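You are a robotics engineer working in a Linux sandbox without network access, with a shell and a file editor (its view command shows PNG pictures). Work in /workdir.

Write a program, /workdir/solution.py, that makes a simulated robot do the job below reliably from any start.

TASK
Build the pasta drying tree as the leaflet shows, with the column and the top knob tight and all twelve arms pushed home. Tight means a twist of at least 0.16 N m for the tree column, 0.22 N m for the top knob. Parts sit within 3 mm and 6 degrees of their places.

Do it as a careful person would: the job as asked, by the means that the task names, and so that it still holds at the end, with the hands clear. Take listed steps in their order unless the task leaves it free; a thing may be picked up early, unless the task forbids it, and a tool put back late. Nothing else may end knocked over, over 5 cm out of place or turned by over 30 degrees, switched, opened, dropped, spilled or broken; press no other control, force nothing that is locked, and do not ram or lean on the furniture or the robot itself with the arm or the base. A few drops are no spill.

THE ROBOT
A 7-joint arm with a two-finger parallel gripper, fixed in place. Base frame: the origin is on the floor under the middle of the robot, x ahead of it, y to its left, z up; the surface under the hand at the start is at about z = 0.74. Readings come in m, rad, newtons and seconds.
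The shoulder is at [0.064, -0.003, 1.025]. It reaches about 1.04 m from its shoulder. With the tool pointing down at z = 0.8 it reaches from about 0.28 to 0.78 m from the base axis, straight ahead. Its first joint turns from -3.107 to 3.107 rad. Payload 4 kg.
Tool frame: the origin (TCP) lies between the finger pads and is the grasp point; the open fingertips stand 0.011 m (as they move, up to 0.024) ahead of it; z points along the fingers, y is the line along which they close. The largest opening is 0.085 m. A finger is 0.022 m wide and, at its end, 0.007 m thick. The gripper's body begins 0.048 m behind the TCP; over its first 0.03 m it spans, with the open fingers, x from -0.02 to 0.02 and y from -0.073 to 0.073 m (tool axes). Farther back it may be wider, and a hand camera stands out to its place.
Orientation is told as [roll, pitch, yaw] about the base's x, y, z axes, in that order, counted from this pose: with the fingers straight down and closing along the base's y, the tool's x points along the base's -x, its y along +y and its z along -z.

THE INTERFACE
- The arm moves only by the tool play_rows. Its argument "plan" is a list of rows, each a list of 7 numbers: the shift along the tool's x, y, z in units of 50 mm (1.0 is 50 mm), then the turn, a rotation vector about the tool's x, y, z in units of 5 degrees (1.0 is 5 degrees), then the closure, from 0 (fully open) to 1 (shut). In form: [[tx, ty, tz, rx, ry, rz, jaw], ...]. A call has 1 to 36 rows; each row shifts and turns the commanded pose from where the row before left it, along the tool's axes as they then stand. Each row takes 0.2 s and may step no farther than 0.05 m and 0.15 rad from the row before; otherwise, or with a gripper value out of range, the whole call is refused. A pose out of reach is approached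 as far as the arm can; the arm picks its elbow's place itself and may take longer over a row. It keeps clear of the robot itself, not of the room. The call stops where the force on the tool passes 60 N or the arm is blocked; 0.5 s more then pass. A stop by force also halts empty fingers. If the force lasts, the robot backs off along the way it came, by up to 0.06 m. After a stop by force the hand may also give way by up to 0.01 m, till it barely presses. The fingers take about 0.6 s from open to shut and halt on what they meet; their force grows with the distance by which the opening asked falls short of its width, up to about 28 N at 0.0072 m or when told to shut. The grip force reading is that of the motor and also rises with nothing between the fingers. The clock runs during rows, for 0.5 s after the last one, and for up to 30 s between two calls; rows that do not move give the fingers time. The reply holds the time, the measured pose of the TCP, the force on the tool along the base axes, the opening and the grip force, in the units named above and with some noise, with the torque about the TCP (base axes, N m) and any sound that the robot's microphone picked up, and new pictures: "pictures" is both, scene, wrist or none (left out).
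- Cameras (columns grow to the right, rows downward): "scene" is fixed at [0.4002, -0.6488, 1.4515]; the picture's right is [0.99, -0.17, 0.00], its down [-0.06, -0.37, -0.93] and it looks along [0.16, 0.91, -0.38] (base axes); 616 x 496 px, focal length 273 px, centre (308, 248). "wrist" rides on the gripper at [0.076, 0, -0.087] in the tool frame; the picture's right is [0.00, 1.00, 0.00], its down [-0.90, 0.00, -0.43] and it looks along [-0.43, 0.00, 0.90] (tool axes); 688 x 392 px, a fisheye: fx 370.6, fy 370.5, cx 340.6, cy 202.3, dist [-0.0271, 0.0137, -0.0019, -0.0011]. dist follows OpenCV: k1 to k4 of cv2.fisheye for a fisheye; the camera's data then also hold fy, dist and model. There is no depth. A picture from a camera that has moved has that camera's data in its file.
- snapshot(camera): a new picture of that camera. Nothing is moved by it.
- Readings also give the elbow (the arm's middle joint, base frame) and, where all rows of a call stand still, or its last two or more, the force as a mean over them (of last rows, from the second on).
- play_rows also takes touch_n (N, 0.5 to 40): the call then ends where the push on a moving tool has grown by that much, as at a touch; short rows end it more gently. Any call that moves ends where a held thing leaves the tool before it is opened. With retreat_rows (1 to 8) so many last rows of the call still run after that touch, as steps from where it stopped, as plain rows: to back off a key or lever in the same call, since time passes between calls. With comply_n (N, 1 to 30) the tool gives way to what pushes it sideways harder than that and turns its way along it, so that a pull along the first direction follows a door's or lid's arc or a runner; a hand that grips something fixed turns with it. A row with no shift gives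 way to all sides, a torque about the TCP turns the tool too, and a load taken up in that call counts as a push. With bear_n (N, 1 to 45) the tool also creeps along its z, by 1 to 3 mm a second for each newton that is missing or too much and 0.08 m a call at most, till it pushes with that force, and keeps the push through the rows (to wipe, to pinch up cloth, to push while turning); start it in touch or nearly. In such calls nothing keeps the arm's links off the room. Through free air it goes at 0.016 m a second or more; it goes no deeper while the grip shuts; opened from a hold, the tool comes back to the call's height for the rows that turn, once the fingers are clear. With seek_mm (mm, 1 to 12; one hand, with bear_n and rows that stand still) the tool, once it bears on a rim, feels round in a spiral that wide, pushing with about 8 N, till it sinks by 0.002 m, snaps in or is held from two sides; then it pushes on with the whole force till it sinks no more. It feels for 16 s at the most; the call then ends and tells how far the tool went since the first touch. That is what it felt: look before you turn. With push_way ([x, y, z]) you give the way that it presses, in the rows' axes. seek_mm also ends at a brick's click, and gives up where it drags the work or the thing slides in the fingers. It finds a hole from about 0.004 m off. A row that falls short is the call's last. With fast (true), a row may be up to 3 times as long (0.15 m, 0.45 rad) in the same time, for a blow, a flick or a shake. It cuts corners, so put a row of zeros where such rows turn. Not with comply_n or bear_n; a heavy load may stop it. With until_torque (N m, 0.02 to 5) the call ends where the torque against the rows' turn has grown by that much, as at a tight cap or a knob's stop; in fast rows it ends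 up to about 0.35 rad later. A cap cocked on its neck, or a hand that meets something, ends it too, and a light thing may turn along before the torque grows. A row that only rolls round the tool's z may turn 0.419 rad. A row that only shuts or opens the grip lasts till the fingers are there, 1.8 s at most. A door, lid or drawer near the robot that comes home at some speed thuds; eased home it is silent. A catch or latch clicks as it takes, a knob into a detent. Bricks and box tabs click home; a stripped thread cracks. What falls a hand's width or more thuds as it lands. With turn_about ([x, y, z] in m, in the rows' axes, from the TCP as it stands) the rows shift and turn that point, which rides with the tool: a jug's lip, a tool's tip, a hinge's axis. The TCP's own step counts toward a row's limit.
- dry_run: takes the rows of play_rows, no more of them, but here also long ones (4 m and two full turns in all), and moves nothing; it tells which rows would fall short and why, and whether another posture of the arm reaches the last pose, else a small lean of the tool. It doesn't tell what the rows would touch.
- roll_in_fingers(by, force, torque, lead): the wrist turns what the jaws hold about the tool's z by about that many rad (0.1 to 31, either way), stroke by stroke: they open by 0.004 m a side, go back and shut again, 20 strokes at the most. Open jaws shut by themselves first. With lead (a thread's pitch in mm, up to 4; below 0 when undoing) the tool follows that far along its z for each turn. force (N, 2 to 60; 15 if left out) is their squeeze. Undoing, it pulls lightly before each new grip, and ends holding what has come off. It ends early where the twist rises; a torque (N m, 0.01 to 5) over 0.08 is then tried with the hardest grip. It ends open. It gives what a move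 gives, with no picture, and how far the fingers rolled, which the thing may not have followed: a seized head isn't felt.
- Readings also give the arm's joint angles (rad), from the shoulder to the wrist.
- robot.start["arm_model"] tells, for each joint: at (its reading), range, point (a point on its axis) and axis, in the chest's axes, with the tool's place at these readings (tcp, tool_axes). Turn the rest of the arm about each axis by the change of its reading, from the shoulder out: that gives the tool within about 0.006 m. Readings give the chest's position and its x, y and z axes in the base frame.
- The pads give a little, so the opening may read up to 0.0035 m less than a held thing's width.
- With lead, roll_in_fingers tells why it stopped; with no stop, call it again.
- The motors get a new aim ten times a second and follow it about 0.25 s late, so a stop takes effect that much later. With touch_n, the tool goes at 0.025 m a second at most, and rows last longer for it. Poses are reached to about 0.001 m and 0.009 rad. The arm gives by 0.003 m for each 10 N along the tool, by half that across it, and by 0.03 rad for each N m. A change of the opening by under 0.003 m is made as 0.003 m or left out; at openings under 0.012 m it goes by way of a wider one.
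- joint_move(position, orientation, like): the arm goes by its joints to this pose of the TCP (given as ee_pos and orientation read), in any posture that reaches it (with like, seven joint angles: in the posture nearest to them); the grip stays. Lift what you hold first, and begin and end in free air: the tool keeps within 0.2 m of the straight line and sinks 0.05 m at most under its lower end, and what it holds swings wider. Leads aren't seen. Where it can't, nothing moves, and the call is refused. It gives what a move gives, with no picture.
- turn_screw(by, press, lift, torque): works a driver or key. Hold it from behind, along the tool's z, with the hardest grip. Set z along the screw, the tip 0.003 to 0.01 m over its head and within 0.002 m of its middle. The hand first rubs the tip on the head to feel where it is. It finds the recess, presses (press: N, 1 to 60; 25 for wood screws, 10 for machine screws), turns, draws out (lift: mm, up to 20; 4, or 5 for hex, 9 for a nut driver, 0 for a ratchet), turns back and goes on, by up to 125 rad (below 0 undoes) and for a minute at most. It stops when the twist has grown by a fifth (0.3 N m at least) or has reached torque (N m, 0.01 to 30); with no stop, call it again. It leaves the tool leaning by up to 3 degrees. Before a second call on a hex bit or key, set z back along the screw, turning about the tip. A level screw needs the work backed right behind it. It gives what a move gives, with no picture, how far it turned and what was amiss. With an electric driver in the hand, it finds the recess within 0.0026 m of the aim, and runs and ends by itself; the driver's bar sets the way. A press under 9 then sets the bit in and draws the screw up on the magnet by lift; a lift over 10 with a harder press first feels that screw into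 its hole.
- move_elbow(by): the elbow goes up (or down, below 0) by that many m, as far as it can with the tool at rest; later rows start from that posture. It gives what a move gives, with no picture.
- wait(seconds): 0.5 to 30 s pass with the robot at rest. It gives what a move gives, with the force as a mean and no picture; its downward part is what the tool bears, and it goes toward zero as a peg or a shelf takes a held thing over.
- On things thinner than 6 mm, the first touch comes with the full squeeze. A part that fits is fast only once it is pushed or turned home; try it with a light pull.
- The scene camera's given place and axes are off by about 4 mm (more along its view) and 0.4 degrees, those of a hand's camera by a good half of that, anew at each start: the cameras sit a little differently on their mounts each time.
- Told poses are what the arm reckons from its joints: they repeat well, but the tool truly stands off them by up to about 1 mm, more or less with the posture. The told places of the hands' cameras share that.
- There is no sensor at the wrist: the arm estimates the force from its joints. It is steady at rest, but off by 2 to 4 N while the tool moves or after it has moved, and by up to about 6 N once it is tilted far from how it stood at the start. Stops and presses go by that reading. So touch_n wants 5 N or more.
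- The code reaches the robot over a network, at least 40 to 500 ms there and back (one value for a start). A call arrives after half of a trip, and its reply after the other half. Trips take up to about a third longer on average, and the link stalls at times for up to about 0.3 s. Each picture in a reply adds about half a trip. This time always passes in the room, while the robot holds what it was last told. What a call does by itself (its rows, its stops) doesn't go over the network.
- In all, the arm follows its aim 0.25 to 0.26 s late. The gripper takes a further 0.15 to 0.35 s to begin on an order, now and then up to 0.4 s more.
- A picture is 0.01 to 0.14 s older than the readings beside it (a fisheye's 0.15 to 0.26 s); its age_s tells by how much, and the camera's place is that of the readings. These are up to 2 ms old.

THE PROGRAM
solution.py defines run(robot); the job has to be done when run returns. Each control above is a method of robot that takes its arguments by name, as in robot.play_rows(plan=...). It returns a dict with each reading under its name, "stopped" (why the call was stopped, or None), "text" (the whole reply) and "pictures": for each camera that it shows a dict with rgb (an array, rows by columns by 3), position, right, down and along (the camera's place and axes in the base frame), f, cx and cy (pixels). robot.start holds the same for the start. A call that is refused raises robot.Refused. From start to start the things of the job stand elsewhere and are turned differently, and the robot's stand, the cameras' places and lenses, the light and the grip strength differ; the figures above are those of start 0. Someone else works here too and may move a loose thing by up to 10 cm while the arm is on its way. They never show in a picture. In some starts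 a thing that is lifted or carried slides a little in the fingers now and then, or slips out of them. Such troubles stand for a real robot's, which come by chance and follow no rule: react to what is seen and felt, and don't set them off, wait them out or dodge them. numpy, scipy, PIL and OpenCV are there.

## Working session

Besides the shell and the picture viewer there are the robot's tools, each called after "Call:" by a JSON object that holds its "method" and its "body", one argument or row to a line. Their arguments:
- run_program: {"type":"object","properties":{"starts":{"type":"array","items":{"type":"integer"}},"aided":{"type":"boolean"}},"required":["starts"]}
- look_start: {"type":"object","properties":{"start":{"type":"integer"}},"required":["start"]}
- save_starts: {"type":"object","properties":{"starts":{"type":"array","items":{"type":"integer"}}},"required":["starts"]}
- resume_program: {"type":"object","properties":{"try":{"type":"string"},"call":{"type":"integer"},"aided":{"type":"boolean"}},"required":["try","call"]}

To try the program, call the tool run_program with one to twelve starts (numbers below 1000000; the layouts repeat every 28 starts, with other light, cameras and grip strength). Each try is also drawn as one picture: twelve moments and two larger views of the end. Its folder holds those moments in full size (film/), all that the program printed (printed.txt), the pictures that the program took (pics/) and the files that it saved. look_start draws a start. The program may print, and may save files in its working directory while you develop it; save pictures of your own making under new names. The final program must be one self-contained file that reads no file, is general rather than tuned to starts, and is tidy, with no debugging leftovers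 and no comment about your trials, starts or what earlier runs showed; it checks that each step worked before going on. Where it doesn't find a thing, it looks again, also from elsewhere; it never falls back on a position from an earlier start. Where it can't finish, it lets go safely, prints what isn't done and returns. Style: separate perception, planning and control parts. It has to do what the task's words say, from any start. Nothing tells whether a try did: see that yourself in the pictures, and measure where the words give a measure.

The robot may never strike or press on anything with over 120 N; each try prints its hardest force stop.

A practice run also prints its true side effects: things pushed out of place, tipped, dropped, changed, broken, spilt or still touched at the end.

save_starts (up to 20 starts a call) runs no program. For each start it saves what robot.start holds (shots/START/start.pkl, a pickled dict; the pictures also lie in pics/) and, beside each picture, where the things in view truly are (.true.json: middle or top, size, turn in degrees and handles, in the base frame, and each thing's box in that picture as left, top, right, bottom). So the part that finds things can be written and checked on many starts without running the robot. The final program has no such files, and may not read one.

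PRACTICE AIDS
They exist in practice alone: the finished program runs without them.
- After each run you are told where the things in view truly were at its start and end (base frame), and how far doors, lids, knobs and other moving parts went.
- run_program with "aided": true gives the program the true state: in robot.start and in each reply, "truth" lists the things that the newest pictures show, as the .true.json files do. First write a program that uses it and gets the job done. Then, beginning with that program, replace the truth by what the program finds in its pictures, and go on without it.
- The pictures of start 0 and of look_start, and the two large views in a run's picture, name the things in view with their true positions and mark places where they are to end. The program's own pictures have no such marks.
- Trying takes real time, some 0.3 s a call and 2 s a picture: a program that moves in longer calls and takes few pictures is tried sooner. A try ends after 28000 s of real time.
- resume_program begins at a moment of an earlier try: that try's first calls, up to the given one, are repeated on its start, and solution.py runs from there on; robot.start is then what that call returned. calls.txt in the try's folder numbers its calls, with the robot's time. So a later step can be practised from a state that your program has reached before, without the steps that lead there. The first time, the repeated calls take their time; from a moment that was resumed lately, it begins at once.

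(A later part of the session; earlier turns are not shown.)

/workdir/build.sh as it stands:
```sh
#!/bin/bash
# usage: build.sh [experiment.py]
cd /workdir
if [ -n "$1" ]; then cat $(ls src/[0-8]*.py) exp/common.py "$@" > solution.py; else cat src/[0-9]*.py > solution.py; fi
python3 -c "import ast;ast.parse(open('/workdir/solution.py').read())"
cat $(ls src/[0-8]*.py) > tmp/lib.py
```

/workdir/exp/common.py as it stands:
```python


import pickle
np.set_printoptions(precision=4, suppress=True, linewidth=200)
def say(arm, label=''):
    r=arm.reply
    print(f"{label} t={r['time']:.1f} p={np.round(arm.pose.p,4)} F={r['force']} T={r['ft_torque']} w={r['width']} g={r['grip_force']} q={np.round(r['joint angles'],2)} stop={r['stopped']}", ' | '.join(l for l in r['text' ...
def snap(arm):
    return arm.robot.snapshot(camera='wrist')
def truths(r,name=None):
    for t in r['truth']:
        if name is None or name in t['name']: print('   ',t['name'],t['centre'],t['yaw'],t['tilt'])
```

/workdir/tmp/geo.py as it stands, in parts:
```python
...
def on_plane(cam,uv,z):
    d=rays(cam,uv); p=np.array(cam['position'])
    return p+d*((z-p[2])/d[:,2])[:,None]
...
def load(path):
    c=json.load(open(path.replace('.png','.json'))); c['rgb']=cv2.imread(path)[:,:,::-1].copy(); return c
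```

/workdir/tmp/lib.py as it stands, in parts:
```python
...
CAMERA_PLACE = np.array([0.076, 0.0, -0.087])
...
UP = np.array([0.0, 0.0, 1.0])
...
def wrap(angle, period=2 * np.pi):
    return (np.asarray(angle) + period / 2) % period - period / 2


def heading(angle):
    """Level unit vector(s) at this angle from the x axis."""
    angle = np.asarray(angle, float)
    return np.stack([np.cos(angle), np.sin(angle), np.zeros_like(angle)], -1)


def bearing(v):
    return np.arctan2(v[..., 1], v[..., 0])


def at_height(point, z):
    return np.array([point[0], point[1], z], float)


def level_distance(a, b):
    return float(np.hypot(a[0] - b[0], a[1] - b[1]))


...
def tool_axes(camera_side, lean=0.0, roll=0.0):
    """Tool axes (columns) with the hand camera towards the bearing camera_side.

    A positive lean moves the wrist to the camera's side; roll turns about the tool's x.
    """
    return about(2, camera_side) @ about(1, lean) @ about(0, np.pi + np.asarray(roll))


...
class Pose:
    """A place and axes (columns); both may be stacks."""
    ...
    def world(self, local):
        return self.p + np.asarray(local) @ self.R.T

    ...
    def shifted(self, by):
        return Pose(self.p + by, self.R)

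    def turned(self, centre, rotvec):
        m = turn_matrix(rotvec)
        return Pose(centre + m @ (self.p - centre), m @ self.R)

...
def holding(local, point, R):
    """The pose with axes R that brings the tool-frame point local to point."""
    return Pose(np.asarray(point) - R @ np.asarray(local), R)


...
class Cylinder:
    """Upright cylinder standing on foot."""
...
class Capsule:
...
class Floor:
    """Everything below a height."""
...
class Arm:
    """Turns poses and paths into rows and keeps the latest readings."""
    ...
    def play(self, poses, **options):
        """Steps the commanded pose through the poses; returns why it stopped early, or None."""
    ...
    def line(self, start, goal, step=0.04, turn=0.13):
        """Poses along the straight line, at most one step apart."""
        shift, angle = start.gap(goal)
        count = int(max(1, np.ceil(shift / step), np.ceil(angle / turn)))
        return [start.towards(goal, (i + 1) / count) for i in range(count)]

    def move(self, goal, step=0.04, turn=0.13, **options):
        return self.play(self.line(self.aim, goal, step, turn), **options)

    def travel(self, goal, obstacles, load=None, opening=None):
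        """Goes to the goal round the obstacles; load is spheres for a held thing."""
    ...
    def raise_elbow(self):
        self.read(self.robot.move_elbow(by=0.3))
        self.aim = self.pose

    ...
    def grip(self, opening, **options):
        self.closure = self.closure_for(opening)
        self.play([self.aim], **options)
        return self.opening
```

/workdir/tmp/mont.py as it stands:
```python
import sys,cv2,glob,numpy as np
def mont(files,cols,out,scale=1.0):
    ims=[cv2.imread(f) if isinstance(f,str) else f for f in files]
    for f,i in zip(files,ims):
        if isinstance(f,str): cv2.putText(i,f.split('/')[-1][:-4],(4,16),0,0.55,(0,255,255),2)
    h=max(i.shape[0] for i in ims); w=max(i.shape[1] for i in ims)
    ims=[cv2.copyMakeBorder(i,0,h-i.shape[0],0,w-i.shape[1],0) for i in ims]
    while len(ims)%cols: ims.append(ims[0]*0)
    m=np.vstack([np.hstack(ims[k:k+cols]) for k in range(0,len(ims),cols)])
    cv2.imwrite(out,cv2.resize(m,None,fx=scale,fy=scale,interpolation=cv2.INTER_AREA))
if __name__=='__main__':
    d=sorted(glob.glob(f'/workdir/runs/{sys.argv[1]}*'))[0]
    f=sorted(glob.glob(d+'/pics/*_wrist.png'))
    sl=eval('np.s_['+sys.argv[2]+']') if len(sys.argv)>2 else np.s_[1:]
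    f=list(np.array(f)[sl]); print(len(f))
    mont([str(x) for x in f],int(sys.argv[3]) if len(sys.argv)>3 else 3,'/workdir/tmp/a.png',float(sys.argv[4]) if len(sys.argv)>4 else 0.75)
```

```bash
cd /workdir && cat >> exp/common.py <<'EOF'
def near(r,p,d=0.13):
    print('    '+' ; '.join(f"{t['name'].split()[-1]} {t['centre']} y{t['yaw']:.0f} t{t['tilt']}" for t in r['truth'] if level_distance(t['centre'],p)<d))
EOF
sed -i "s/'stopped','truth')/'stopped','truth','mean force','joints allow a turn about the tool\\\\'s z of')/" exp/common.py
tail -3 runs/014*/calls.txt
cat > exp/e4.py <<'EOF'
def run(robot):
    arm=Arm(robot); arm.closure=1.0
    rod=np.array([0.4372,0.2905,0.764])
    a=np.radians(15); R=tool_axes(a)
    tip=np.array([-0.105,0,0.0195])
    c=at_height(rod,0.898)
    arm.move(holding(tip,c+0.032*heading(a),R)); say(arm,'near'); near(snap(arm),rod)
    for s in np.arange(0.030,0.003,-0.002):
        arm.move(holding(tip,c+s*heading(a),R)); arm.play([arm.aim]*3)
        t=arm.pose.world(tip)-c
        print(f"s={s*1e3:.0f} tip {t@heading(a)*1e3:.1f} {t@heading(a+np.pi/2)*1e3:.1f} {t[2]*1e3:.1f} F {arm.force@heading(a):.1f} {arm.force@heading(a+np.pi/2):.1f} {arm.force[2]:.1f}", [l for l in arm.reply['text'].split('\n') if 'sound' in l or 'heard' in l])
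        near(snap(arm),rod)
EOF
./build.sh exp/e4.py
```

```text
54 309.4 s snapshot
55 310.6 s play_rows
56 310.8 s snapshot
```

Call:
{"method": "resume_program", "body": {
  "try": "014_start0",
  "call": 56,
  "aided": true
}}

```text
start 0: the program ran to its end; ended at 351 s after 44 calls; force stops 0; side effects: sk arm6 is still touched; picture: runs/015_start0/film.png
truly, at the start (base frame, m): marble base middle [0.437, 0.291, 0.759], turned -39.0 degrees; arm hub middle [0.112, 0.498, 0.754], turned 165.0 degrees; tree spacer middle [0.328, 0.202, 0.75], turned -157.0 degrees; drying arm middle [0.196, 0.773, 0.746], turned 34.0 degrees; drying arm middle [0.04, 0.619, 0.746], turned 134.0 degrees; drying arm middle [0.247, 0.595, 0.762], turned 52.0 degrees; drying arm middle [0.364, 0.478, 0.746], turned -126.0 degrees; arm hub middle [0.081, 0.689, 0.754], turned 69.0 degrees; tree spacer middle [0.805, -0.027, 0.75], turned 43.0 degrees; drying arm middle [0.435, 0.631, 0.746], turned 144.0 degrees; drying arm middle [0.349, 0.516, 0.762], turned 52.0 degrees; drying arm middle [0.59, 0.312, 0.746], turned -111.0 degrees; drying arm middle [0.792, 0.03, 0.746], turned 48.0 degrees; arm hub middle [0.243, 0.311, 0.754], turned -175.0 degrees; tree spacer middle [0.596, -0.042, 0.75], turned 105.0 degrees; drying arm middle [0.698, 0.174, 0.762], turned 46.0 degrees
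truly, at the end (base frame, m): marble base middle [0.437, 0.291, 0.759], turned -39.0 degrees; arm hub middle [0.112, 0.498, 0.754], turned 165.0 degrees; tree spacer middle [0.328, 0.202, 0.75], turned -157.0 degrees; drying arm middle [0.196, 0.773, 0.746], turned 34.0 degrees; drying arm middle [0.04, 0.619, 0.746], turned 134.0 degrees; drying arm middle [0.247, 0.595, 0.762], turned 52.0 degrees; drying arm middle [0.364, 0.478, 0.746], turned -126.0 degrees; arm hub middle [0.081, 0.689, 0.754], turned 69.0 degrees; tree spacer middle [0.805, -0.027, 0.75], turned 43.0 degrees; drying arm middle [0.435, 0.631, 0.746], turned 144.0 degrees; drying arm middle [0.349, 0.516, 0.762], turned 52.0 degrees; drying arm middle [0.522, 0.313, 0.9], turned -166.0 degrees; drying arm middle [0.792, 0.03, 0.746], turned 48.0 degrees; arm hub middle [0.436, 0.291, 0.899], turned -166.0 degrees; tree spacer middle [0.596, -0.042, 0.75], turned 105.0 degrees; drying arm middle [0.698, 0.174, 0.762], turned 46.0 degrees
near t=311.9 p=[0.57   0.3258 0.9178] F=[0.6, 0.4, 1.8] T=[-0.11, 0.06, 0.14] w=0.0115 g=28.0 q=[ 0.46  0.82 -0.24  1.04  0.18  1.3  -0.41] stop=None 
    base [0.437, 0.291, 0.759] y-39 t0 ; arm [0.544, 0.319, 0.898] y-165 t129 ; hub [0.437, 0.291, 0.898] y-165 t0
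s=30 tip 30.5 0.8 0.0 F 0.2 -0.8 0.8 []
    base [0.437, 0.291, 0.759] y-39 t0 ; arm [0.542, 0.32, 0.898] y-165 t130 ; hub [0.437, 0.291, 0.898] y-165 t0
s=28 tip 28.4 0.7 -0.4 F 2.4 -0.1 0.4 []
    base [0.437, 0.291, 0.759] y-39 t0 ; arm [0.54, 0.319, 0.898] y-165 t130 ; hub [0.437, 0.291, 0.898] y-165 t0
s=26 tip 26.5 1.1 0.2 F 1.5 -0.4 0.6 []
    base [0.437, 0.291, 0.759] y-39 t0 ; arm [0.538, 0.319, 0.898] y-165 t130 ; hub [0.437, 0.291, 0.898] y-164 t0
s=24 tip 24.2 0.9 0.1 F 2.8 -0.0 0.1 []
    base [0.437, 0.291, 0.759] y-39 t0 ; arm [0.536, 0.318, 0.898] y-165 t130 ; hub [0.437, 0.291, 0.898] y-164 t0
s=22 tip 22.6 0.3 0.1 F 3.5 1.0 0.6 []
    base [0.437, 0.291, 0.759] y-39 t0 ; arm [0.535, 0.317, 0.898] y-165 t130 ; hub [0.437, 0.291, 0.898] y-164 t0
s=20 tip 20.5 1.3 0.1 F 2.9 0.0 1.2 []
    base [0.437, 0.291, 0.759] y-39 t0 ; arm [0.533, 0.317, 0.898] y-165 t130 ; hub [0.437, 0.291, 0.898] y-163 t0
s=18 tip 18.5 1.1 -0.1 F 2.8 -1.8 -0.2 []
    base [0.437, 0.291, 0.759] y-39 t0 ; arm [0.531, 0.317, 0.898] y-165 t130 ; hub [0.437, 0.291, 0.898] y-164 t0
s=16 tip 16.2 1.2 0.1 F 2.4 -0.7 1.6 []
    base [0.437, 0.291, 0.759] y-39 t0 ; arm [0.528, 0.316, 0.898] y-165 t130 ; hub [0.437, 0.291, 0.898] y-164 t0
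s=14 tip 14.5 1.2 0.5 F 1.5 -1.4 0.3 []
    base [0.437, 0.291, 0.759] y-39 t0 ; arm [0.527, 0.316, 0.898] y-165 t130 ; hub [0.438, 0.291, 0.898] y-163 t0
s=12 tip 11.9 1.0 0.4 F 1.5 -0.5 0.2 []
    base [0.437, 0.291, 0.759] y-39 t0 ; arm [0.524, 0.315, 0.898] y-165 t130 ; hub [0.438, 0.291, 0.898] y-163 t0
s=10 tip 10.1 0.9 0.3 F 1.5 0.3 0.5 []
    base [0.437, 0.291, 0.759] y-39 t0 ; arm [0.523, 0.314, 0.898] y-165 t130 ; hub [0.437, 0.291, 0.898] y-165 t0
s=8 tip 10.0 0.7 0.3 F 5.2 0.3 0.7 []
    base [0.437, 0.291, 0.759] y-39 t0 ; arm [0.522, 0.314, 0.899] y-165 t130 ; hub [0.437, 0.291, 0.898] y-165 t0
s=6 tip 10.0 0.6 0.5 F 8.2 0.4 -0.9 []
    base [0.437, 0.291, 0.759] y-39 t0 ; arm [0.523, 0.314, 0.899] y-165 t130 ; hub [0.436, 0.291, 0.898] y-165 t0
s=4 tip 8.9 0.5 0.7 F 9.5 -0.3 -0.5 []
    base [0.437, 0.291, 0.76] y-39 t0 ; arm [0.522, 0.313, 0.9] y-166 t130 ; hub [0.435, 0.29, 0.899] y-166 t0
```

```bash
cd /workdir && python3 tmp/mont.py 015 "[1,6,10,11,13,15]" 3 0.9; cat runs/015*/calls.txt | tail -45 | tr '\n' ';'
```

```text
6
56 310.8 s snapshot;57 311.9 s play_rows;58 312.1 s snapshot;59 313.2 s play_rows;60 314.6 s play_rows;61 314.9 s snapshot;62 315.9 s play_rows;63 317.3 s play_rows;64 317.6 s snapshot;65 318.7 s play_rows;66 320.1 s play_rows;67 320.4 s snapshot;68 321.5 s play_rows;69 322.9 s play_rows;70 323.2 s snapshot;71 324.3 s play_rows;72 325.6 s play_rows;73 325.9 s snapshot;74 327.0 s play_rows;75 328.4 s play_rows;76 328.6 s snapshot;77 329.8 s play_rows;78 331.1 s play_rows;79 331.3 s snapshot;80 332.4 s play_rows;81 333.8 s play_rows;82 334.1 s snapshot;83 335.1 s play_rows;84 336.5 s play_rows;85 336.7 s snapshot;86 337.8 s play_rows;87 339.2 s play_rows;88 339.4 s snapshot;89 340.5 s play_rows;90 341.9 s play_rows;91 342.1 s snapshot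;92 343.2 s play_rows;93 344.7 s play_rows;94 344.9 s snapshot;95 346.1 s play_rows;96 347.4 s play_rows;97 347.7 s snapshot;98 348.8 s play_rows;99 350.1 s play_rows;100 350.4 s snapshot;
```

View /workdir/tmp/a.png

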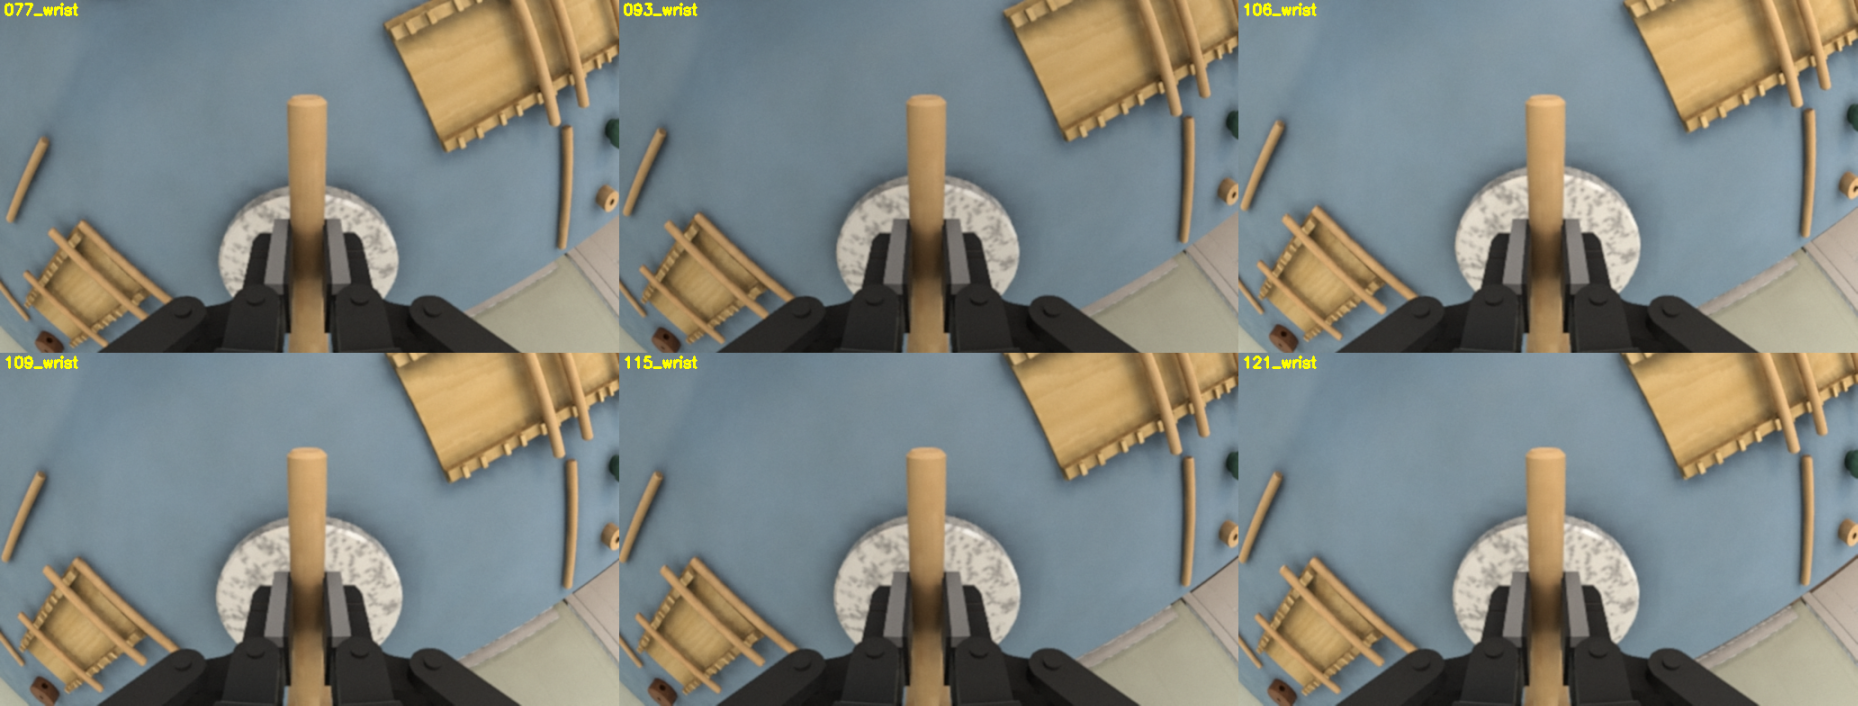

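View /workdir/runs/015_start0/film.png

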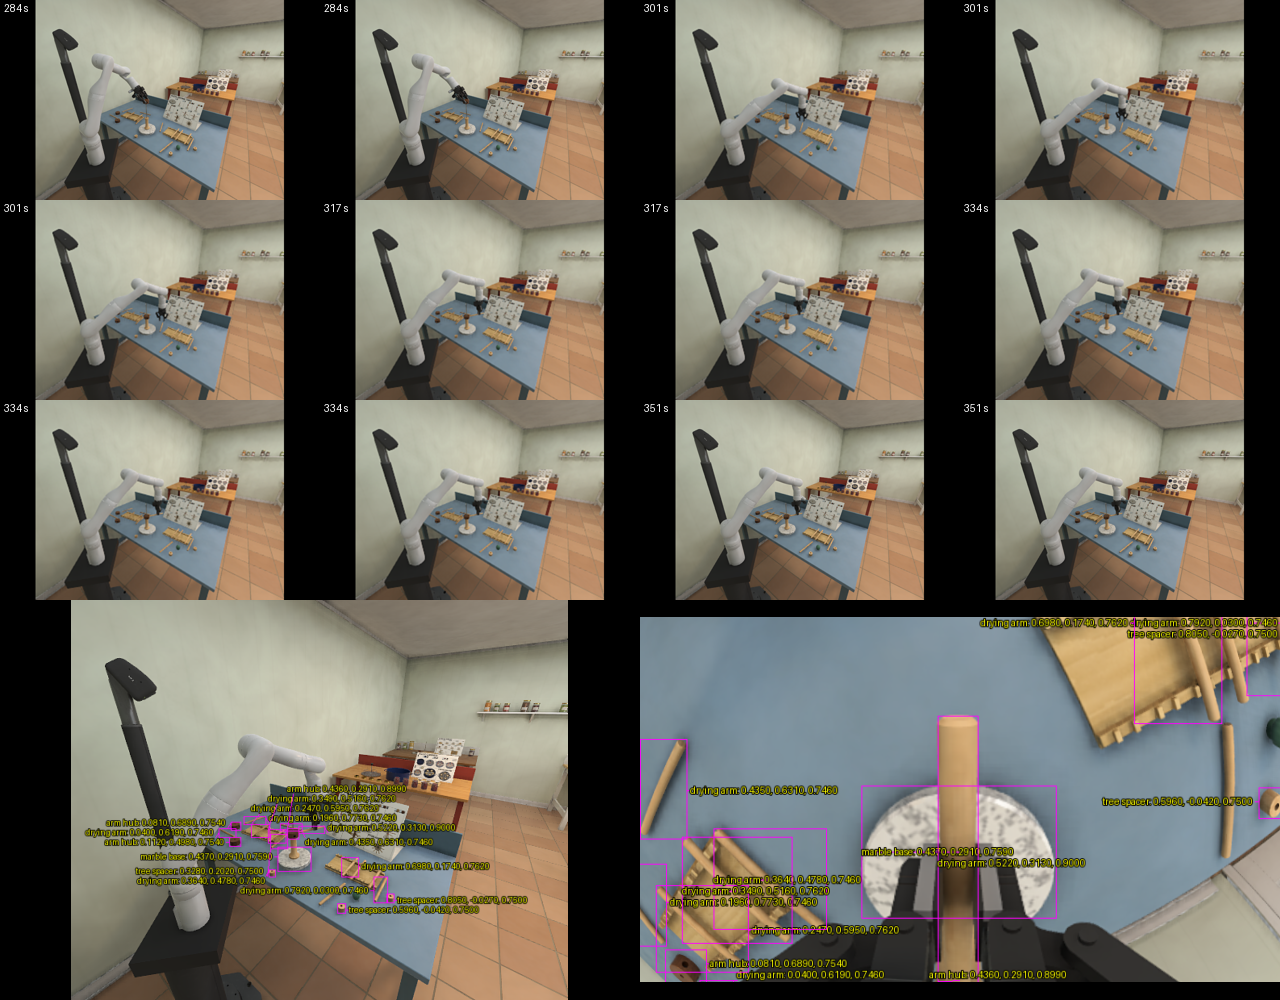

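```bash
cd /workdir && cat > exp/e5.py <<'EOF'
def run(robot):
    arm=Arm(robot); arm.closure=1.0
    rod=np.array([0.4372,0.2905,0.764])
    a=np.radians(15); R=tool_axes(a)
    tip=np.array([-0.105,0,0.0195])
    c=at_height(rod,0.898)
    def go(s,pic=False):
        arm.play(arm.line(arm.aim,holding(tip,c+s*1e-3*heading(a),R),0.002)+[holding(tip,c+s*1e-3*heading(a),R)]*3)
        t=arm.pose.world(tip)-c
        print(f"s={s:.0f} tip {t@heading(a)*1e3:.1f} {t@heading(a+np.pi/2)*1e3:.1f} {t[2]*1e3:.1f} F {arm.force@heading(a):.1f} {arm.force@heading(a+np.pi/2):.1f} {arm.force[2]:.1f}", [l for l in arm.reply['text'].split('\n') if 'sound' in l or 'heard' in l])
        if pic: near(snap(arm),rod)
    for deep in (12,10,8,6,2):
        go(deep,True); go(12); go(14); go(18,True)
        print()
EOF
./build.sh exp/e5.py
```

```text
(no output)
```

Call:
{"method": "resume_program", "body": {
  "try": "015_start0",
  "call": 82,
  "aided": true
}}

```text
start 0: the program ran to its end; ended at 378 s after 30 calls; force stops 0; side effects: sk arm6 is still touched; picture: runs/016_start0/film.png
truly, at the start (base frame, m): marble base middle [0.437, 0.291, 0.759], turned -39.0 degrees; arm hub middle [0.112, 0.498, 0.754], turned 165.0 degrees; tree spacer middle [0.328, 0.202, 0.75], turned -157.0 degrees; drying arm middle [0.196, 0.773, 0.746], turned 34.0 degrees; drying arm middle [0.04, 0.619, 0.746], turned 134.0 degrees; drying arm middle [0.247, 0.595, 0.762], turned 52.0 degrees; drying arm middle [0.364, 0.478, 0.746], turned -126.0 degrees; arm hub middle [0.081, 0.689, 0.754], turned 69.0 degrees; tree spacer middle [0.805, -0.027, 0.75], turned 43.0 degrees; drying arm middle [0.435, 0.631, 0.746], turned 144.0 degrees; drying arm middle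 [0.349, 0.516, 0.762], turned 52.0 degrees; drying arm middle [0.59, 0.312, 0.746], turned -111.0 degrees; drying arm middle [0.792, 0.03, 0.746], turned 48.0 degrees; arm hub middle [0.243, 0.311, 0.754], turned -175.0 degrees; tree spacer middle [0.596, -0.042, 0.75], turned 105.0 degrees; drying arm middle [0.698, 0.174, 0.762], turned 46.0 degrees
truly, at the end (base frame, m): marble base middle [0.437, 0.291, 0.759], turned -39.0 degrees; arm hub middle [0.112, 0.498, 0.754], turned 165.0 degrees; tree spacer middle [0.328, 0.202, 0.75], turned -157.0 degrees; drying arm middle [0.196, 0.773, 0.746], turned 34.0 degrees; drying arm middle [0.04, 0.619, 0.746], turned 134.0 degrees; drying arm middle [0.247, 0.595, 0.762], turned 52.0 degrees; drying arm middle [0.364, 0.478, 0.746], turned -126.0 degrees; arm hub middle [0.081, 0.689, 0.754], turned 69.0 degrees; tree spacer middle [0.805, -0.027, 0.75], turned 43.0 degrees; drying arm middle [0.435, 0.631, 0.746], turned 144.0 degrees; drying arm middle [0.349, 0.516, 0.762], turned 52.0 degrees; drying arm middle [0.53, 0.315, 0.898], turned -165.0 degrees; drying arm middle [0.792, 0.03, 0.746], turned 48.0 degrees; arm hub middle [0.438, 0.291, 0.898], turned -165.0 degrees; tree spacer middle [0.596, -0.042, 0.75], turned 105.0 degrees; drying arm middle [0.698, 0.174, 0.762], turned 46.0 degrees
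s=12 tip 12.0 0.1 0.0 F 2.0 -0.3 0.1 []
    base [0.437, 0.291, 0.759] y-39 t0 ; arm [0.524, 0.314, 0.898] y-165 t129 ; hub [0.437, 0.291, 0.898] y-165 t0
s=12 tip 12.0 0.1 -0.1 F 2.0 -0.2 0.0 []
s=14 tip 14.0 0.3 -0.1 F 0.6 -0.6 -0.9 []
s=18 tip 17.6 -0.3 -0.1 F -0.6 0.5 -0.4 []
    base [0.437, 0.291, 0.759] y-39 t0 ; arm [0.53, 0.315, 0.898] y-165 t129 ; hub [0.437, 0.291, 0.898] y-165 t0

s=10 tip 10.1 -0.2 -0.2 F 3.0 -0.7 0.4 []
    base [0.437, 0.291, 0.759] y-39 t0 ; arm [0.523, 0.313, 0.898] y-165 t129 ; hub [0.437, 0.29, 0.898] y-165 t0
s=12 tip 11.7 -0.4 -0.2 F 0.7 -1.1 0.7 []
s=14 tip 14.0 -0.3 0.1 F 1.2 2.4 -0.6 []
s=18 tip 18.1 0.1 -0.3 F 1.7 0.9 -0.3 []
    base [0.437, 0.291, 0.759] y-39 t0 ; arm [0.53, 0.316, 0.898] y-165 t130 ; hub [0.438, 0.291, 0.898] y-165 t0

s=8 tip 10.0 -0.2 -0.0 F 6.2 0.7 0.4 []
    base [0.437, 0.291, 0.759] y-39 t0 ; arm [0.523, 0.313, 0.899] y-165 t130 ; hub [0.437, 0.291, 0.898] y-165 t0
s=12 tip 12.3 -0.0 -0.3 F 0.4 -0.8 0.6 []
s=14 tip 13.7 0.5 -0.1 F 0.3 0.0 0.1 []
s=18 tip 17.3 -0.4 0.1 F -0.2 -0.7 0.0 []
    base [0.437, 0.291, 0.759] y-39 t0 ; arm [0.53, 0.315, 0.898] y-165 t130 ; hub [0.438, 0.291, 0.898] y-165 t0

s=6 tip 9.3 -0.3 0.4 F 9.3 0.3 1.1 []
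    base [0.437, 0.291, 0.759] y-39 t0 ; arm [0.522, 0.313, 0.899] y-165 t130 ; hub [0.436, 0.29, 0.899] y-165 t0
s=12 tip 12.2 0.4 -0.4 F 1.0 -1.1 1.3 []
s=14 tip 13.5 -0.3 0.1 F 0.1 0.2 1.8 []
s=18 tip 17.4 -0.3 -0.3 F -0.5 -0.2 1.7 []
    base [0.437, 0.291, 0.759] y-39 t0 ; arm [0.53, 0.315, 0.898] y-165 t130 ; hub [0.438, 0.291, 0.898] y-165 t0

s=2 tip 6.8 -0.4 1.5 F 10.6 -0.3 0.5 []
    base [0.437, 0.291, 0.761] y-39 t1 ; arm [0.52, 0.312, 0.9] y-165 t130 ; hub [0.433, 0.289, 0.9] y-165 t1
s=12 tip 11.6 0.1 0.1 F -0.6 -1.5 0.4 []
s=14 tip 13.5 -0.1 -0.2 F -0.9 0.1 0.3 []
s=18 tip 17.9 -0.2 -0.1 F -1.1 0.7 1.5 []
    base [0.437, 0.291, 0.759] y-39 t0 ; arm [0.53, 0.315, 0.898] y-165 t130 ; hub [0.438, 0.291, 0.898] y-165 t0
```

```bash
cd /workdir && cat > exp/e6.py <<'EOF'
def run(robot):
    arm=Arm(robot); arm.closure=1.0
    rod=np.array([0.4372,0.2905,0.764])
    a=np.radians(15); R=tool_axes(a)
    tip=np.array([-0.105,0,0.0195])
    c=at_height(rod,0.898)
    def go(s,pic=False):
        arm.play(arm.line(arm.aim,holding(tip,c+s*1e-3*heading(a),R),0.002)+[holding(tip,c+s*1e-3*heading(a),R)]*3)
        if pic: near(snap(arm),rod)
    go(7,True); go(10,True)
    arm.grip(0.03); near(snap(arm),rod)
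    arm.move(arm.aim.shifted(0.05*UP)); robot.wait(seconds=5); r=snap(arm); near(r,rod); print([t for t in r['truth'] if level_distance(t['centre'],rod)<0.13])
    obst=[Floor(0.76),Cylinder(rod,0.02,0.28),Cylinder(rod,0.03,0.17),Capsule(c,c+0.17*heading(a),0.006)]
    for b,l,d in ((a+np.pi/2,0.9,0.0),(a+np.pi/2,0.9,0.07),(a+np.pi,0.9,0.0)):
        R=tool_axes(b,l)
        arm.travel(holding(CAMERA_PLACE,c+0.17*heading(b)+0.01*UP+d*heading(a),R),obst,opening=0.085); near(snap(arm),rod)
EOF
./build.sh exp/e6.py
```

```text
(no output)
```

Call:
{"method": "resume_program", "body": {
  "try": "015_start0",
  "call": 82,
  "aided": true
}}

```text
start 0: the program crashed; ended at 358 s after 13 calls; force stops 0; side effects: none; picture: runs/017_start0/film.png
truly, at the start (base frame, m): marble base middle [0.437, 0.291, 0.759], turned -39.0 degrees; arm hub middle [0.112, 0.498, 0.754], turned 165.0 degrees; tree spacer middle [0.328, 0.202, 0.75], turned -157.0 degrees; drying arm middle [0.196, 0.773, 0.746], turned 34.0 degrees; drying arm middle [0.04, 0.619, 0.746], turned 134.0 degrees; drying arm middle [0.247, 0.595, 0.762], turned 52.0 degrees; drying arm middle [0.364, 0.478, 0.746], turned -126.0 degrees; arm hub middle [0.081, 0.689, 0.754], turned 69.0 degrees; tree spacer middle [0.805, -0.027, 0.75], turned 43.0 degrees; drying arm middle [0.435, 0.631, 0.746], turned 144.0 degrees; drying arm middle [0.349, 0.516, 0.762], turned 52.0 degrees; drying arm middle [0.59, 0.312, 0.746], turned -111.0 degrees; drying arm middle [0.792, 0.03, 0.746], turned 48.0 degrees; arm hub middle [0.243, 0.311, 0.754], turned -175.0 degrees; tree spacer middle [0.596, -0.042, 0.75], turned 105.0 degrees; drying arm middle [0.698, 0.174, 0.762], turned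 46.0 degrees
truly, at the end (base frame, m): marble base middle [0.437, 0.291, 0.759], turned -39.0 degrees; arm hub middle [0.112, 0.498, 0.754], turned 165.0 degrees; tree spacer middle [0.328, 0.202, 0.75], turned -157.0 degrees; drying arm middle [0.196, 0.773, 0.746], turned 34.0 degrees; drying arm middle [0.04, 0.619, 0.746], turned 134.0 degrees; drying arm middle [0.247, 0.595, 0.762], turned 52.0 degrees; drying arm middle [0.364, 0.478, 0.746], turned -126.0 degrees; arm hub middle [0.081, 0.689, 0.754], turned 69.0 degrees; tree spacer middle [0.805, -0.027, 0.75], turned 43.0 degrees; drying arm middle [0.435, 0.631, 0.746], turned 144.0 degrees; drying arm middle [0.349, 0.516, 0.762], turned 52.0 degrees; drying arm middle [0.523, 0.314, 0.89], turned -165.0 degrees; drying arm middle [0.792, 0.03, 0.746], turned 48.0 degrees; arm hub middle [0.437, 0.291, 0.899], turned -165.0 degrees; tree spacer middle [0.596, -0.042, 0.75], turned 105.0 degrees; drying arm middle [0.698, 0.174, 0.762], turned 46.0 degrees
    base [0.437, 0.291, 0.759] y-39 t0 ; arm [0.523, 0.314, 0.899] y-165 t130 ; hub [0.437, 0.291, 0.898] y-165 t0
    base [0.437, 0.291, 0.759] y-39 t0 ; arm [0.523, 0.314, 0.898] y-165 t130 ; hub [0.437, 0.291, 0.898] y-165 t0
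    base [0.437, 0.291, 0.759] y-39 t0 ; arm [0.523, 0.314, 0.89] y-165 t135 ; hub [0.437, 0.291, 0.899] y-165 t3
    base [0.437, 0.291, 0.759] y-39 t0 ; arm [0.523, 0.314, 0.89] y-165 t135 ; hub [0.437, 0.291, 0.899] y-165 t3
[{'name': 'marble base', 'centre': [0.437, 0.291, 0.759], 'size': [0.17, 0.17, 0.038], 'yaw': -39.0, 'tilt': 0, 'foot_top_z': [0.74, 0.778]}, {'name': 'drying arm', 'centre': [0.523, 0.314, 0.89], 'size': [0.16, 0.012, 0.012], 'yaw': -165.0, 'tilt': 135, 'foot_top_z': [0.873, 0.908]}, {'name': 'arm hub', 'centre': [0.437, 0.291, 0.899], 'size': [0.056, 0.056, 0.028], 'yaw': -165.0, 'tilt': 3, 'foot_top_z': [0.884, 0.915]}]
    base [0.437, 0.291, 0.759] y-39 t0 ; arm [0.523, 0.314, 0.89] y-165 t135 ; hub [0.437, 0.291, 0.899] y-165 t3
    base [0.437, 0.291, 0.759] y-39 t0 ; arm [0.523, 0.314, 0.89] y-165 t135 ; hub [0.437, 0.291, 0.899] y-165 t3
Traceback (most recent call last):
  File "solution.py", line 488, in run
    arm.travel(holding(CAMERA_PLACE,c+0.17*heading(b)+0.01*UP+d*heading(a),R),obst,opening=0.085); near(snap(arm),rod)
    ~~~~~~~~~~^^^^^^^^^^^^^^^^^^^^^^^^^^^^^^^^^^^^^^^^^^^^^^^^^^^^^^^^^^^^^^^^^^^^^^^^^^^^^^^^^^^
  File "solution.py", line 421, in travel
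    raise Trouble("no clear path to a pose")
<run_path>.Trouble: no clear path to a pose
```

```bash
cd /workdir && python3 tmp/mont.py 017 "-2:" 2 1.3; python3 -c "
import sys; sys.path.insert(0,'tmp')
from geo import *
d=pickle.load(open('runs/011_start0/survey.pkl','rb'))
for i in (5,6,7):
    c=d['log'][i]['pic']; im=c['rgb'].astype(float)
    m=(im[...,1]>1.3*im[...,0])&(im[...,1]>1.1*im[...,2])&(im[...,1]>40)
    n,l,s,ce=cv2.connectedComponentsWithStats(m.astype(np.uint8)); k=1+s[1:,4].argmax(); print(s[k],ce[k],[on_plane(c,ce[k],z).round(4) for z in (0.755,0.765)])
"
```

```text
2
[300 310  20  22 343] [309.47521866 320.52186589] [array([[ 0.6784, -0.0042,  0.755 ]]), array([[0.6731, 0.0038, 0.765 ]])]
[372 205  25  27 522] [384.35823755 218.00766284] [array([[ 6.766e-01, -4.000e-04,  7.550e-01]]), array([[0.6734, 0.004 , 0.765 ]])]
[412  46  29  28 648] [426.11574074  59.86419753] [array([[0.6758, 0.0045, 0.755 ]]), array([[0.6735, 0.0049, 0.765 ]])]
```

View /workdir/tmp/a.png

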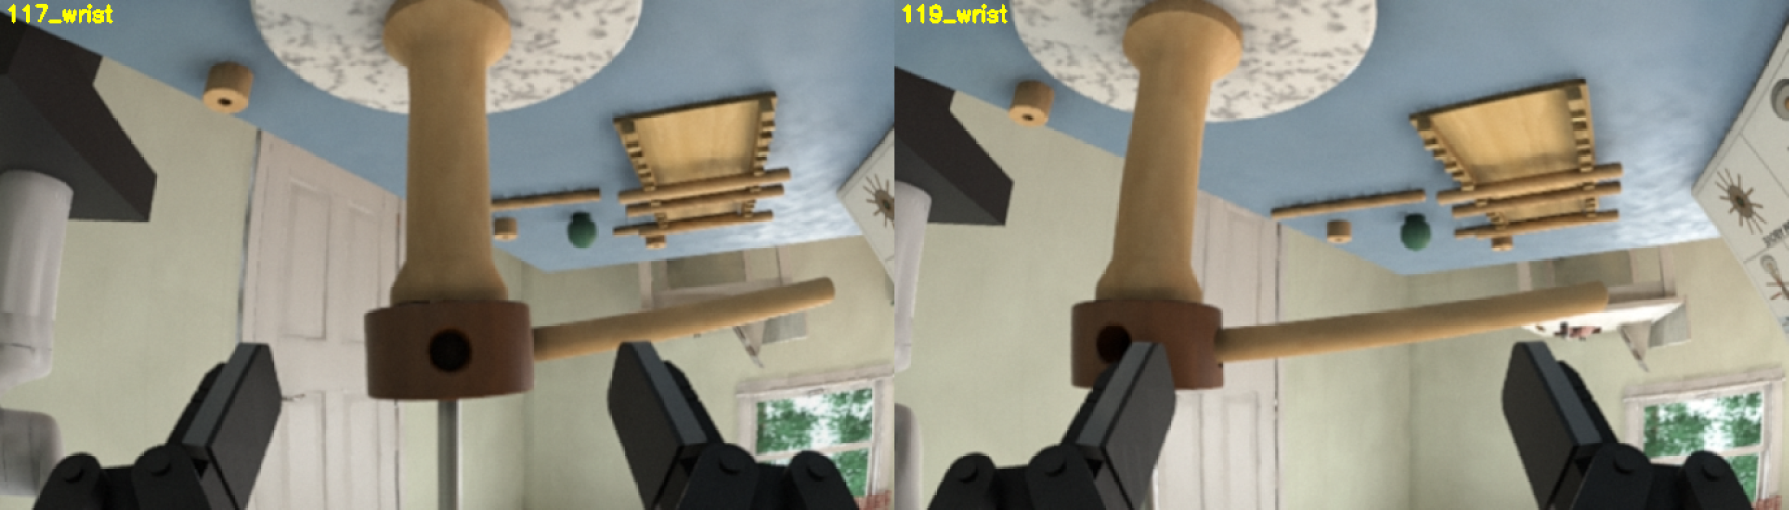

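```bash
cd /workdir && cat > exp/e7.py <<'EOF'
def run(robot):
    arm=Arm(robot); arm.closure=0.8
    rod=np.array([0.4372,0.2905,0.764])
    obst=[Floor(0.765),Cylinder(rod,0.004,0.28),Cylinder(rod,0.019,0.12)]
    arm.move(Pose(at_height(arm.pose.p,1.12),arm.pose.R))
    arm.move(arm.aim.turned(arm.aim.p,[0,0,1.5]))
    arm.raise_elbow()
    b=np.radians(165); R=tool_axes(b,0.85); c=at_height(rod,0.845)
    arm.travel(Pose(c+0.06*heading(b)+0.02*UP,R),obst,opening=0.06); snap(arm)
    arm.move(Pose(c,R)); say(arm,'at'); snap(arm)
    arm.grip(0); say(arm,'grip')
    for k in range(30):
        b-=0.05
        arm.play([Pose(c,tool_axes(b,0.85))]*4)
        r=arm.reply
        print(f"{np.degrees(bearing(arm.pose.R[:,0])):.1f} F={r['force']} T={r['ft_torque']} w={r['width']}",[l for l in r['text'].split('\n') if 'sound' in l or 'heard' in l])
        if k%5==4: near(snap(arm),rod)
EOF
./build.sh exp/e7.py
```

```text
(no output)
```

Call:
{"method": "resume_program", "body": {
  "try": "009_start0",
  "call": 22,
  "aided": true
}}

```text
start 0: the program ran to its end; ended at 330 s after 45 calls; force stops 0; side effects: sk column is still touched; picture: runs/018_start0/film.png
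truly, at the start (base frame, m): marble base middle [0.437, 0.291, 0.759], turned -39.0 degrees; arm hub middle [0.112, 0.498, 0.754], turned 165.0 degrees; tree spacer middle [0.328, 0.202, 0.75], turned -157.0 degrees; drying arm middle [0.196, 0.773, 0.746], turned 34.0 degrees; drying arm middle [0.04, 0.619, 0.746], turned 134.0 degrees; drying arm middle [0.247, 0.595, 0.762], turned 52.0 degrees; drying arm middle [0.364, 0.478, 0.746], turned -126.0 degrees; arm hub middle [0.081, 0.689, 0.754], turned 69.0 degrees; tree spacer middle [0.805, -0.027, 0.75], turned 43.0 degrees; drying arm middle [0.435, 0.631, 0.746], turned 144.0 degrees; drying arm middle [0.349, 0.516, 0.762], turned 52.0 degrees; drying arm middle [0.59, 0.312, 0.746], turned -111.0 degrees; drying arm middle [0.792, 0.03, 0.746], turned 48.0 degrees; arm hub middle [0.243, 0.311, 0.754], turned -175.0 degrees; tree spacer middle [0.596, -0.042, 0.75], turned 105.0 degrees; drying arm middle [0.698, 0.174, 0.762], turned 46.0 degrees
truly, at the end (base frame, m): marble base middle [0.437, 0.291, 0.759], turned -40.0 degrees; arm hub middle [0.112, 0.498, 0.754], turned 165.0 degrees; tree spacer middle [0.328, 0.202, 0.75], turned -157.0 degrees; drying arm middle [0.196, 0.773, 0.746], turned 34.0 degrees; drying arm middle [0.04, 0.619, 0.746], turned 134.0 degrees; drying arm middle [0.247, 0.595, 0.762], turned 52.0 degrees; drying arm middle [0.364, 0.478, 0.746], turned -126.0 degrees; arm hub middle [0.081, 0.689, 0.754], turned 69.0 degrees; tree spacer middle [0.805, -0.027, 0.75], turned 43.0 degrees; drying arm middle [0.349, 0.516, 0.762], turned 52.0 degrees; drying arm middle [0.59, 0.312, 0.746], turned -111.0 degrees; drying arm middle [0.792, 0.03, 0.746], turned 48.0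 degrees; arm hub middle [0.243, 0.311, 0.754], turned -175.0 degrees; tree spacer middle [0.596, -0.042, 0.75], turned 105.0 degrees; drying arm middle [0.698, 0.174, 0.762], turned 46.0 degrees; drying arm middle [0.728, 0.145, 0.762], turned 46.0 degrees
at t=278.2 p=[0.438  0.2896 0.8448] F=[2.7, 0.5, 2.2] T=[-0.1, 0.72, -0.01] w=0.0596 g=0.1 q=[ 0.97  0.74 -0.26  2.07  1.48  1.02  0.44] stop=None 
grip t=280.6 p=[0.4379 0.2911 0.8449] F=[3.8, 2.5, 1.2] T=[-0.12, 0.57, -0.01] w=0.0304 g=27.3 q=[ 0.97  0.73 -0.26  2.07  1.48  1.02  0.44] stop=None 
162.4 F=[3.5, 1.7, 2.0] T=[-0.06, 0.54, 0.2] w=0.0304 []
159.6 F=[4.2, 2.9, 1.6] T=[-0.01, 0.47, 0.18] w=0.0304 []
156.4 F=[5.0, 2.2, 2.3] T=[-0.07, 0.64, 0.01] w=0.0304 []
153.8 F=[5.4, 2.1, 0.8] T=[-0.05, 0.65, 0.12] w=0.0304 []
151.0 F=[5.4, 2.3, -0.2] T=[-0.08, 0.54, 0.25] w=0.0304 []
    base [0.437, 0.291, 0.759] y-39 t0
148.1 F=[4.6, 2.4, -0.1] T=[-0.09, 0.55, 0.18] w=0.0304 []
145.4 F=[5.3, 2.4, -0.8] T=[-0.2, 0.56, 0.11] w=0.0304 []
142.5 F=[5.0, 2.4, -0.5] T=[-0.09, 0.36, 0.28] w=0.0304 []
139.7 F=[5.6, 4.6, 1.6] T=[-0.14, 0.58, 0.17] w=0.0304 []
136.6 F=[5.9, 4.1, 1.3] T=[-0.13, 0.81, -0.01] w=0.0304 []
    base [0.437, 0.291, 0.759] y-39 t0
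133.6 F=[5.4, 4.2, 0.4] T=[-0.1, 0.68, -0.07] w=0.0304 []
130.9 F=[5.9, 5.9, 1.1] T=[-0.22, 0.75, -0.07] w=0.03 []
128.3 F=[5.1, 4.6, 0.4] T=[-0.19, 0.58, 0.2] w=0.0296 []
125.4 F=[6.0, 4.7, 0.3] T=[-0.19, 0.7, 0.18] w=0.0296 []
123.0 F=[5.8, 4.4, 0.5] T=[-0.15, 0.74, 0.31] w=0.03 []
    base [0.437, 0.291, 0.759] y-39 t0
119.5 F=[4.2, 3.7, 1.1] T=[-0.07, 0.56, 0.07] w=0.0304 []
116.9 F=[4.0, 4.3, 1.4] T=[-0.21, 0.65, 0.08] w=0.0304 []
114.0 F=[2.1, 2.3, 1.1] T=[-0.23, 0.43, 0.17] w=0.0304 []
111.0 F=[2.2, 2.0, 2.4] T=[-0.2, 0.54, 0.06] w=0.0304 []
108.3 F=[2.4, 1.7, 1.2] T=[-0.25, 0.55, -0.03] w=0.0304 []
    base [0.437, 0.291, 0.759] y-40 t0
105.2 F=[2.3, 0.9, 1.9] T=[-0.09, 0.58, -0.03] w=0.0304 []
102.0 F=[2.4, 0.6, 1.1] T=[-0.25, 0.54, -0.26] w=0.0304 []
99.6 F=[2.9, 2.0, 2.2] T=[-0.08, 0.6, -0.23] w=0.03 []
96.8 F=[2.7, 1.8, 0.1] T=[-0.19, 0.54, 0.03] w=0.0296 []
94.2 F=[2.6, 1.0, -0.5] T=[-0.11, 0.57, 0.05] w=0.0296 []
    base [0.437, 0.291, 0.759] y-40 t0
91.3 F=[3.1, 3.3, 0.1] T=[0.06, 0.39, 0.26] w=0.03 []
88.2 F=[2.8, 2.7, 1.1] T=[-0.17, 0.66, 0.15] w=0.0304 []
85.5 F=[0.4, -0.5, 1.1] T=[0.16, 0.43, 0.32] w=0.0304 []
82.5 F=[1.1, -0.1, 0.5] T=[0.09, 0.54, 0.27] w=0.0304 []
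79.6 F=[0.8, 1.7, 0.8] T=[-0.1, 0.57, 0.21] w=0.0304 []
    base [0.437, 0.291, 0.759] y-40 t0
```

```bash
cd /workdir && grep -n "" runs/018*/calls.txt | sed -n 23,34p | tr '\n' ';'; cat > exp/e8.py <<'EOF'
def run(robot):
    arm=Arm(robot); arm.closure=1.0
    rod=np.array([0.4372,0.2905,0.764]); c=at_height(rod,0.845)
    b0=np.radians(165)
    for held in (0,1):
      for lim in (0.15,0.25,0.35,0.5,0.7):
        arm.grip(0.04)
        arm.move(Pose(c,tool_axes(b0,0.85)))
        if held: arm.grip(0)
        T0=np.array(arm.reply['ft_torque'])
        arm.play([Pose(c,tool_axes(b0-0.04*k,0.85)) for k in range(1,16)],until_torque=lim)
        r=arm.reply; T1=np.array(r['ft_torque']); y1=bearing(arm.pose.R[:,0])
        arm.grip(0.04); T2=np.array(arm.reply['ft_torque']); y2=bearing(arm.pose.R[:,0])
        print(held,lim,f"turned {np.degrees(wrap(b0-y1)):.1f} T {T0[2]} {T1[2]} {T2[2]} relax {1e3*wrap(y2-y1):.1f}",(r['stopped'] or '')[:60],[l for l in r['text'].split('\n') if 'sound' in l or 'heard' in l])
      near(snap(arm),rod)
EOF
./build.sh exp/e8.py
```

```text
23:23 260.6 s play_rows;24:24 263.8 s play_rows;25:25 266.3 s move_elbow;26:26 274.6 s play_rows;27:27 276.6 s play_rows;28:28 276.8 s snapshot;29:29 278.2 s play_rows;30:30 278.4 s snapshot;31:31 280.6 s play_rows;32:32 282.2 s play_rows;33:33 283.7 s play_rows;34:34 285.3 s play_rows;
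```

Call:
{"method": "resume_program", "body": {
  "try": "018_start0",
  "call": 30,
  "aided": true
}}

```text
start 0: the program ran to its end; ended at 358 s after 47 calls; force stops 0; side effects: none; picture: runs/019_start0/film.png
truly, at the start (base frame, m): marble base middle [0.437, 0.291, 0.759], turned -39.0 degrees; arm hub middle [0.112, 0.498, 0.754], turned 165.0 degrees; tree spacer middle [0.328, 0.202, 0.75], turned -157.0 degrees; drying arm middle [0.196, 0.773, 0.746], turned 34.0 degrees; drying arm middle [0.04, 0.619, 0.746], turned 134.0 degrees; drying arm middle [0.247, 0.595, 0.762], turned 52.0 degrees; drying arm middle [0.364, 0.478, 0.746], turned -126.0 degrees; arm hub middle [0.081, 0.689, 0.754], turned 69.0 degrees; tree spacer middle [0.805, -0.027, 0.75], turned 43.0 degrees; drying arm middle [0.435, 0.631, 0.746], turned 144.0 degrees; drying arm middle [0.349, 0.516, 0.762], turned 52.0 degrees; drying arm middle [0.59, 0.312, 0.746], turned -111.0 degrees; drying arm middle [0.792, 0.03, 0.746], turned 48.0 degrees; arm hub middle [0.243, 0.311, 0.754], turned -175.0 degrees; tree spacer middle [0.596, -0.042, 0.75], turned 105.0 degrees; drying arm middle [0.698, 0.174, 0.762], turned 46.0 degrees
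truly, at the end (base frame, m): marble base middle [0.437, 0.291, 0.759], turned -39.0 degrees; arm hub middle [0.112, 0.498, 0.754], turned 165.0 degrees; tree spacer middle [0.328, 0.202, 0.75], turned -157.0 degrees; drying arm middle [0.196, 0.773, 0.746], turned 34.0 degrees; drying arm middle [0.04, 0.619, 0.746], turned 134.0 degrees; drying arm middle [0.247, 0.595, 0.762], turned 52.0 degrees; drying arm middle [0.364, 0.478, 0.746], turned -126.0 degrees; arm hub middle [0.081, 0.689, 0.754], turned 69.0 degrees; tree spacer middle [0.805, -0.027, 0.75], turned 43.0 degrees; drying arm middle [0.59, 0.312, 0.746], turned -111.0 degrees; drying arm middle [0.792, 0.03, 0.746], turned 48.0 degrees; arm hub middle [0.243, 0.311, 0.754], turned -175.0 degrees; tree spacer middle [0.596, -0.042, 0.75], turned 105.0 degrees; drying arm middle [0.698, 0.174, 0.762], turned 46.0 degrees; drying arm middle [0.728, 0.145, 0.762], turned 46.0 degrees; drying arm middle [0.581, 0.037, 0.746], turned 35.0 degrees
0 0.15 turned 34.4 T -0.03 -0.14 -0.13 relax 0.0  []
0 0.25 turned 34.3 T 0.12 -0.03 -0.01 relax 2.0  []
0 0.35 turned 34.3 T 0.05 -0.08 -0.09 relax 2.0  []
0 0.5 turned 34.3 T 0.11 -0.31 -0.29 relax 2.0  []
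0 0.7 turned 34.3 T 0.1 -0.23 -0.22 relax 1.0  []
    base [0.437, 0.291, 0.759] y-39 t0
1 0.15 turned 5.9 T 0.22 0.17 0.25 relax 9.0 stopped in row 4: the torque grew by the amount asked; the c []
1 0.25 turned 8.4 T 0.09 0.07 0.3 relax 8.0 stopped in row 5: the torque grew by the amount asked; the c []
1 0.35 turned 10.6 T 0.24 -0.04 -0.05 relax 0.0 stopped in row 6: the torque grew by the amount asked; the c []
1 0.5 turned 11.4 T 0.03 0.04 0.05 relax 4.0 stopped in row 6: the torque grew by the amount asked; the c []
1 0.7 turned 33.5 T 0.11 0.02 -0.14 relax 0.0  []
    base [0.437, 0.291, 0.759] y-39 t0
```

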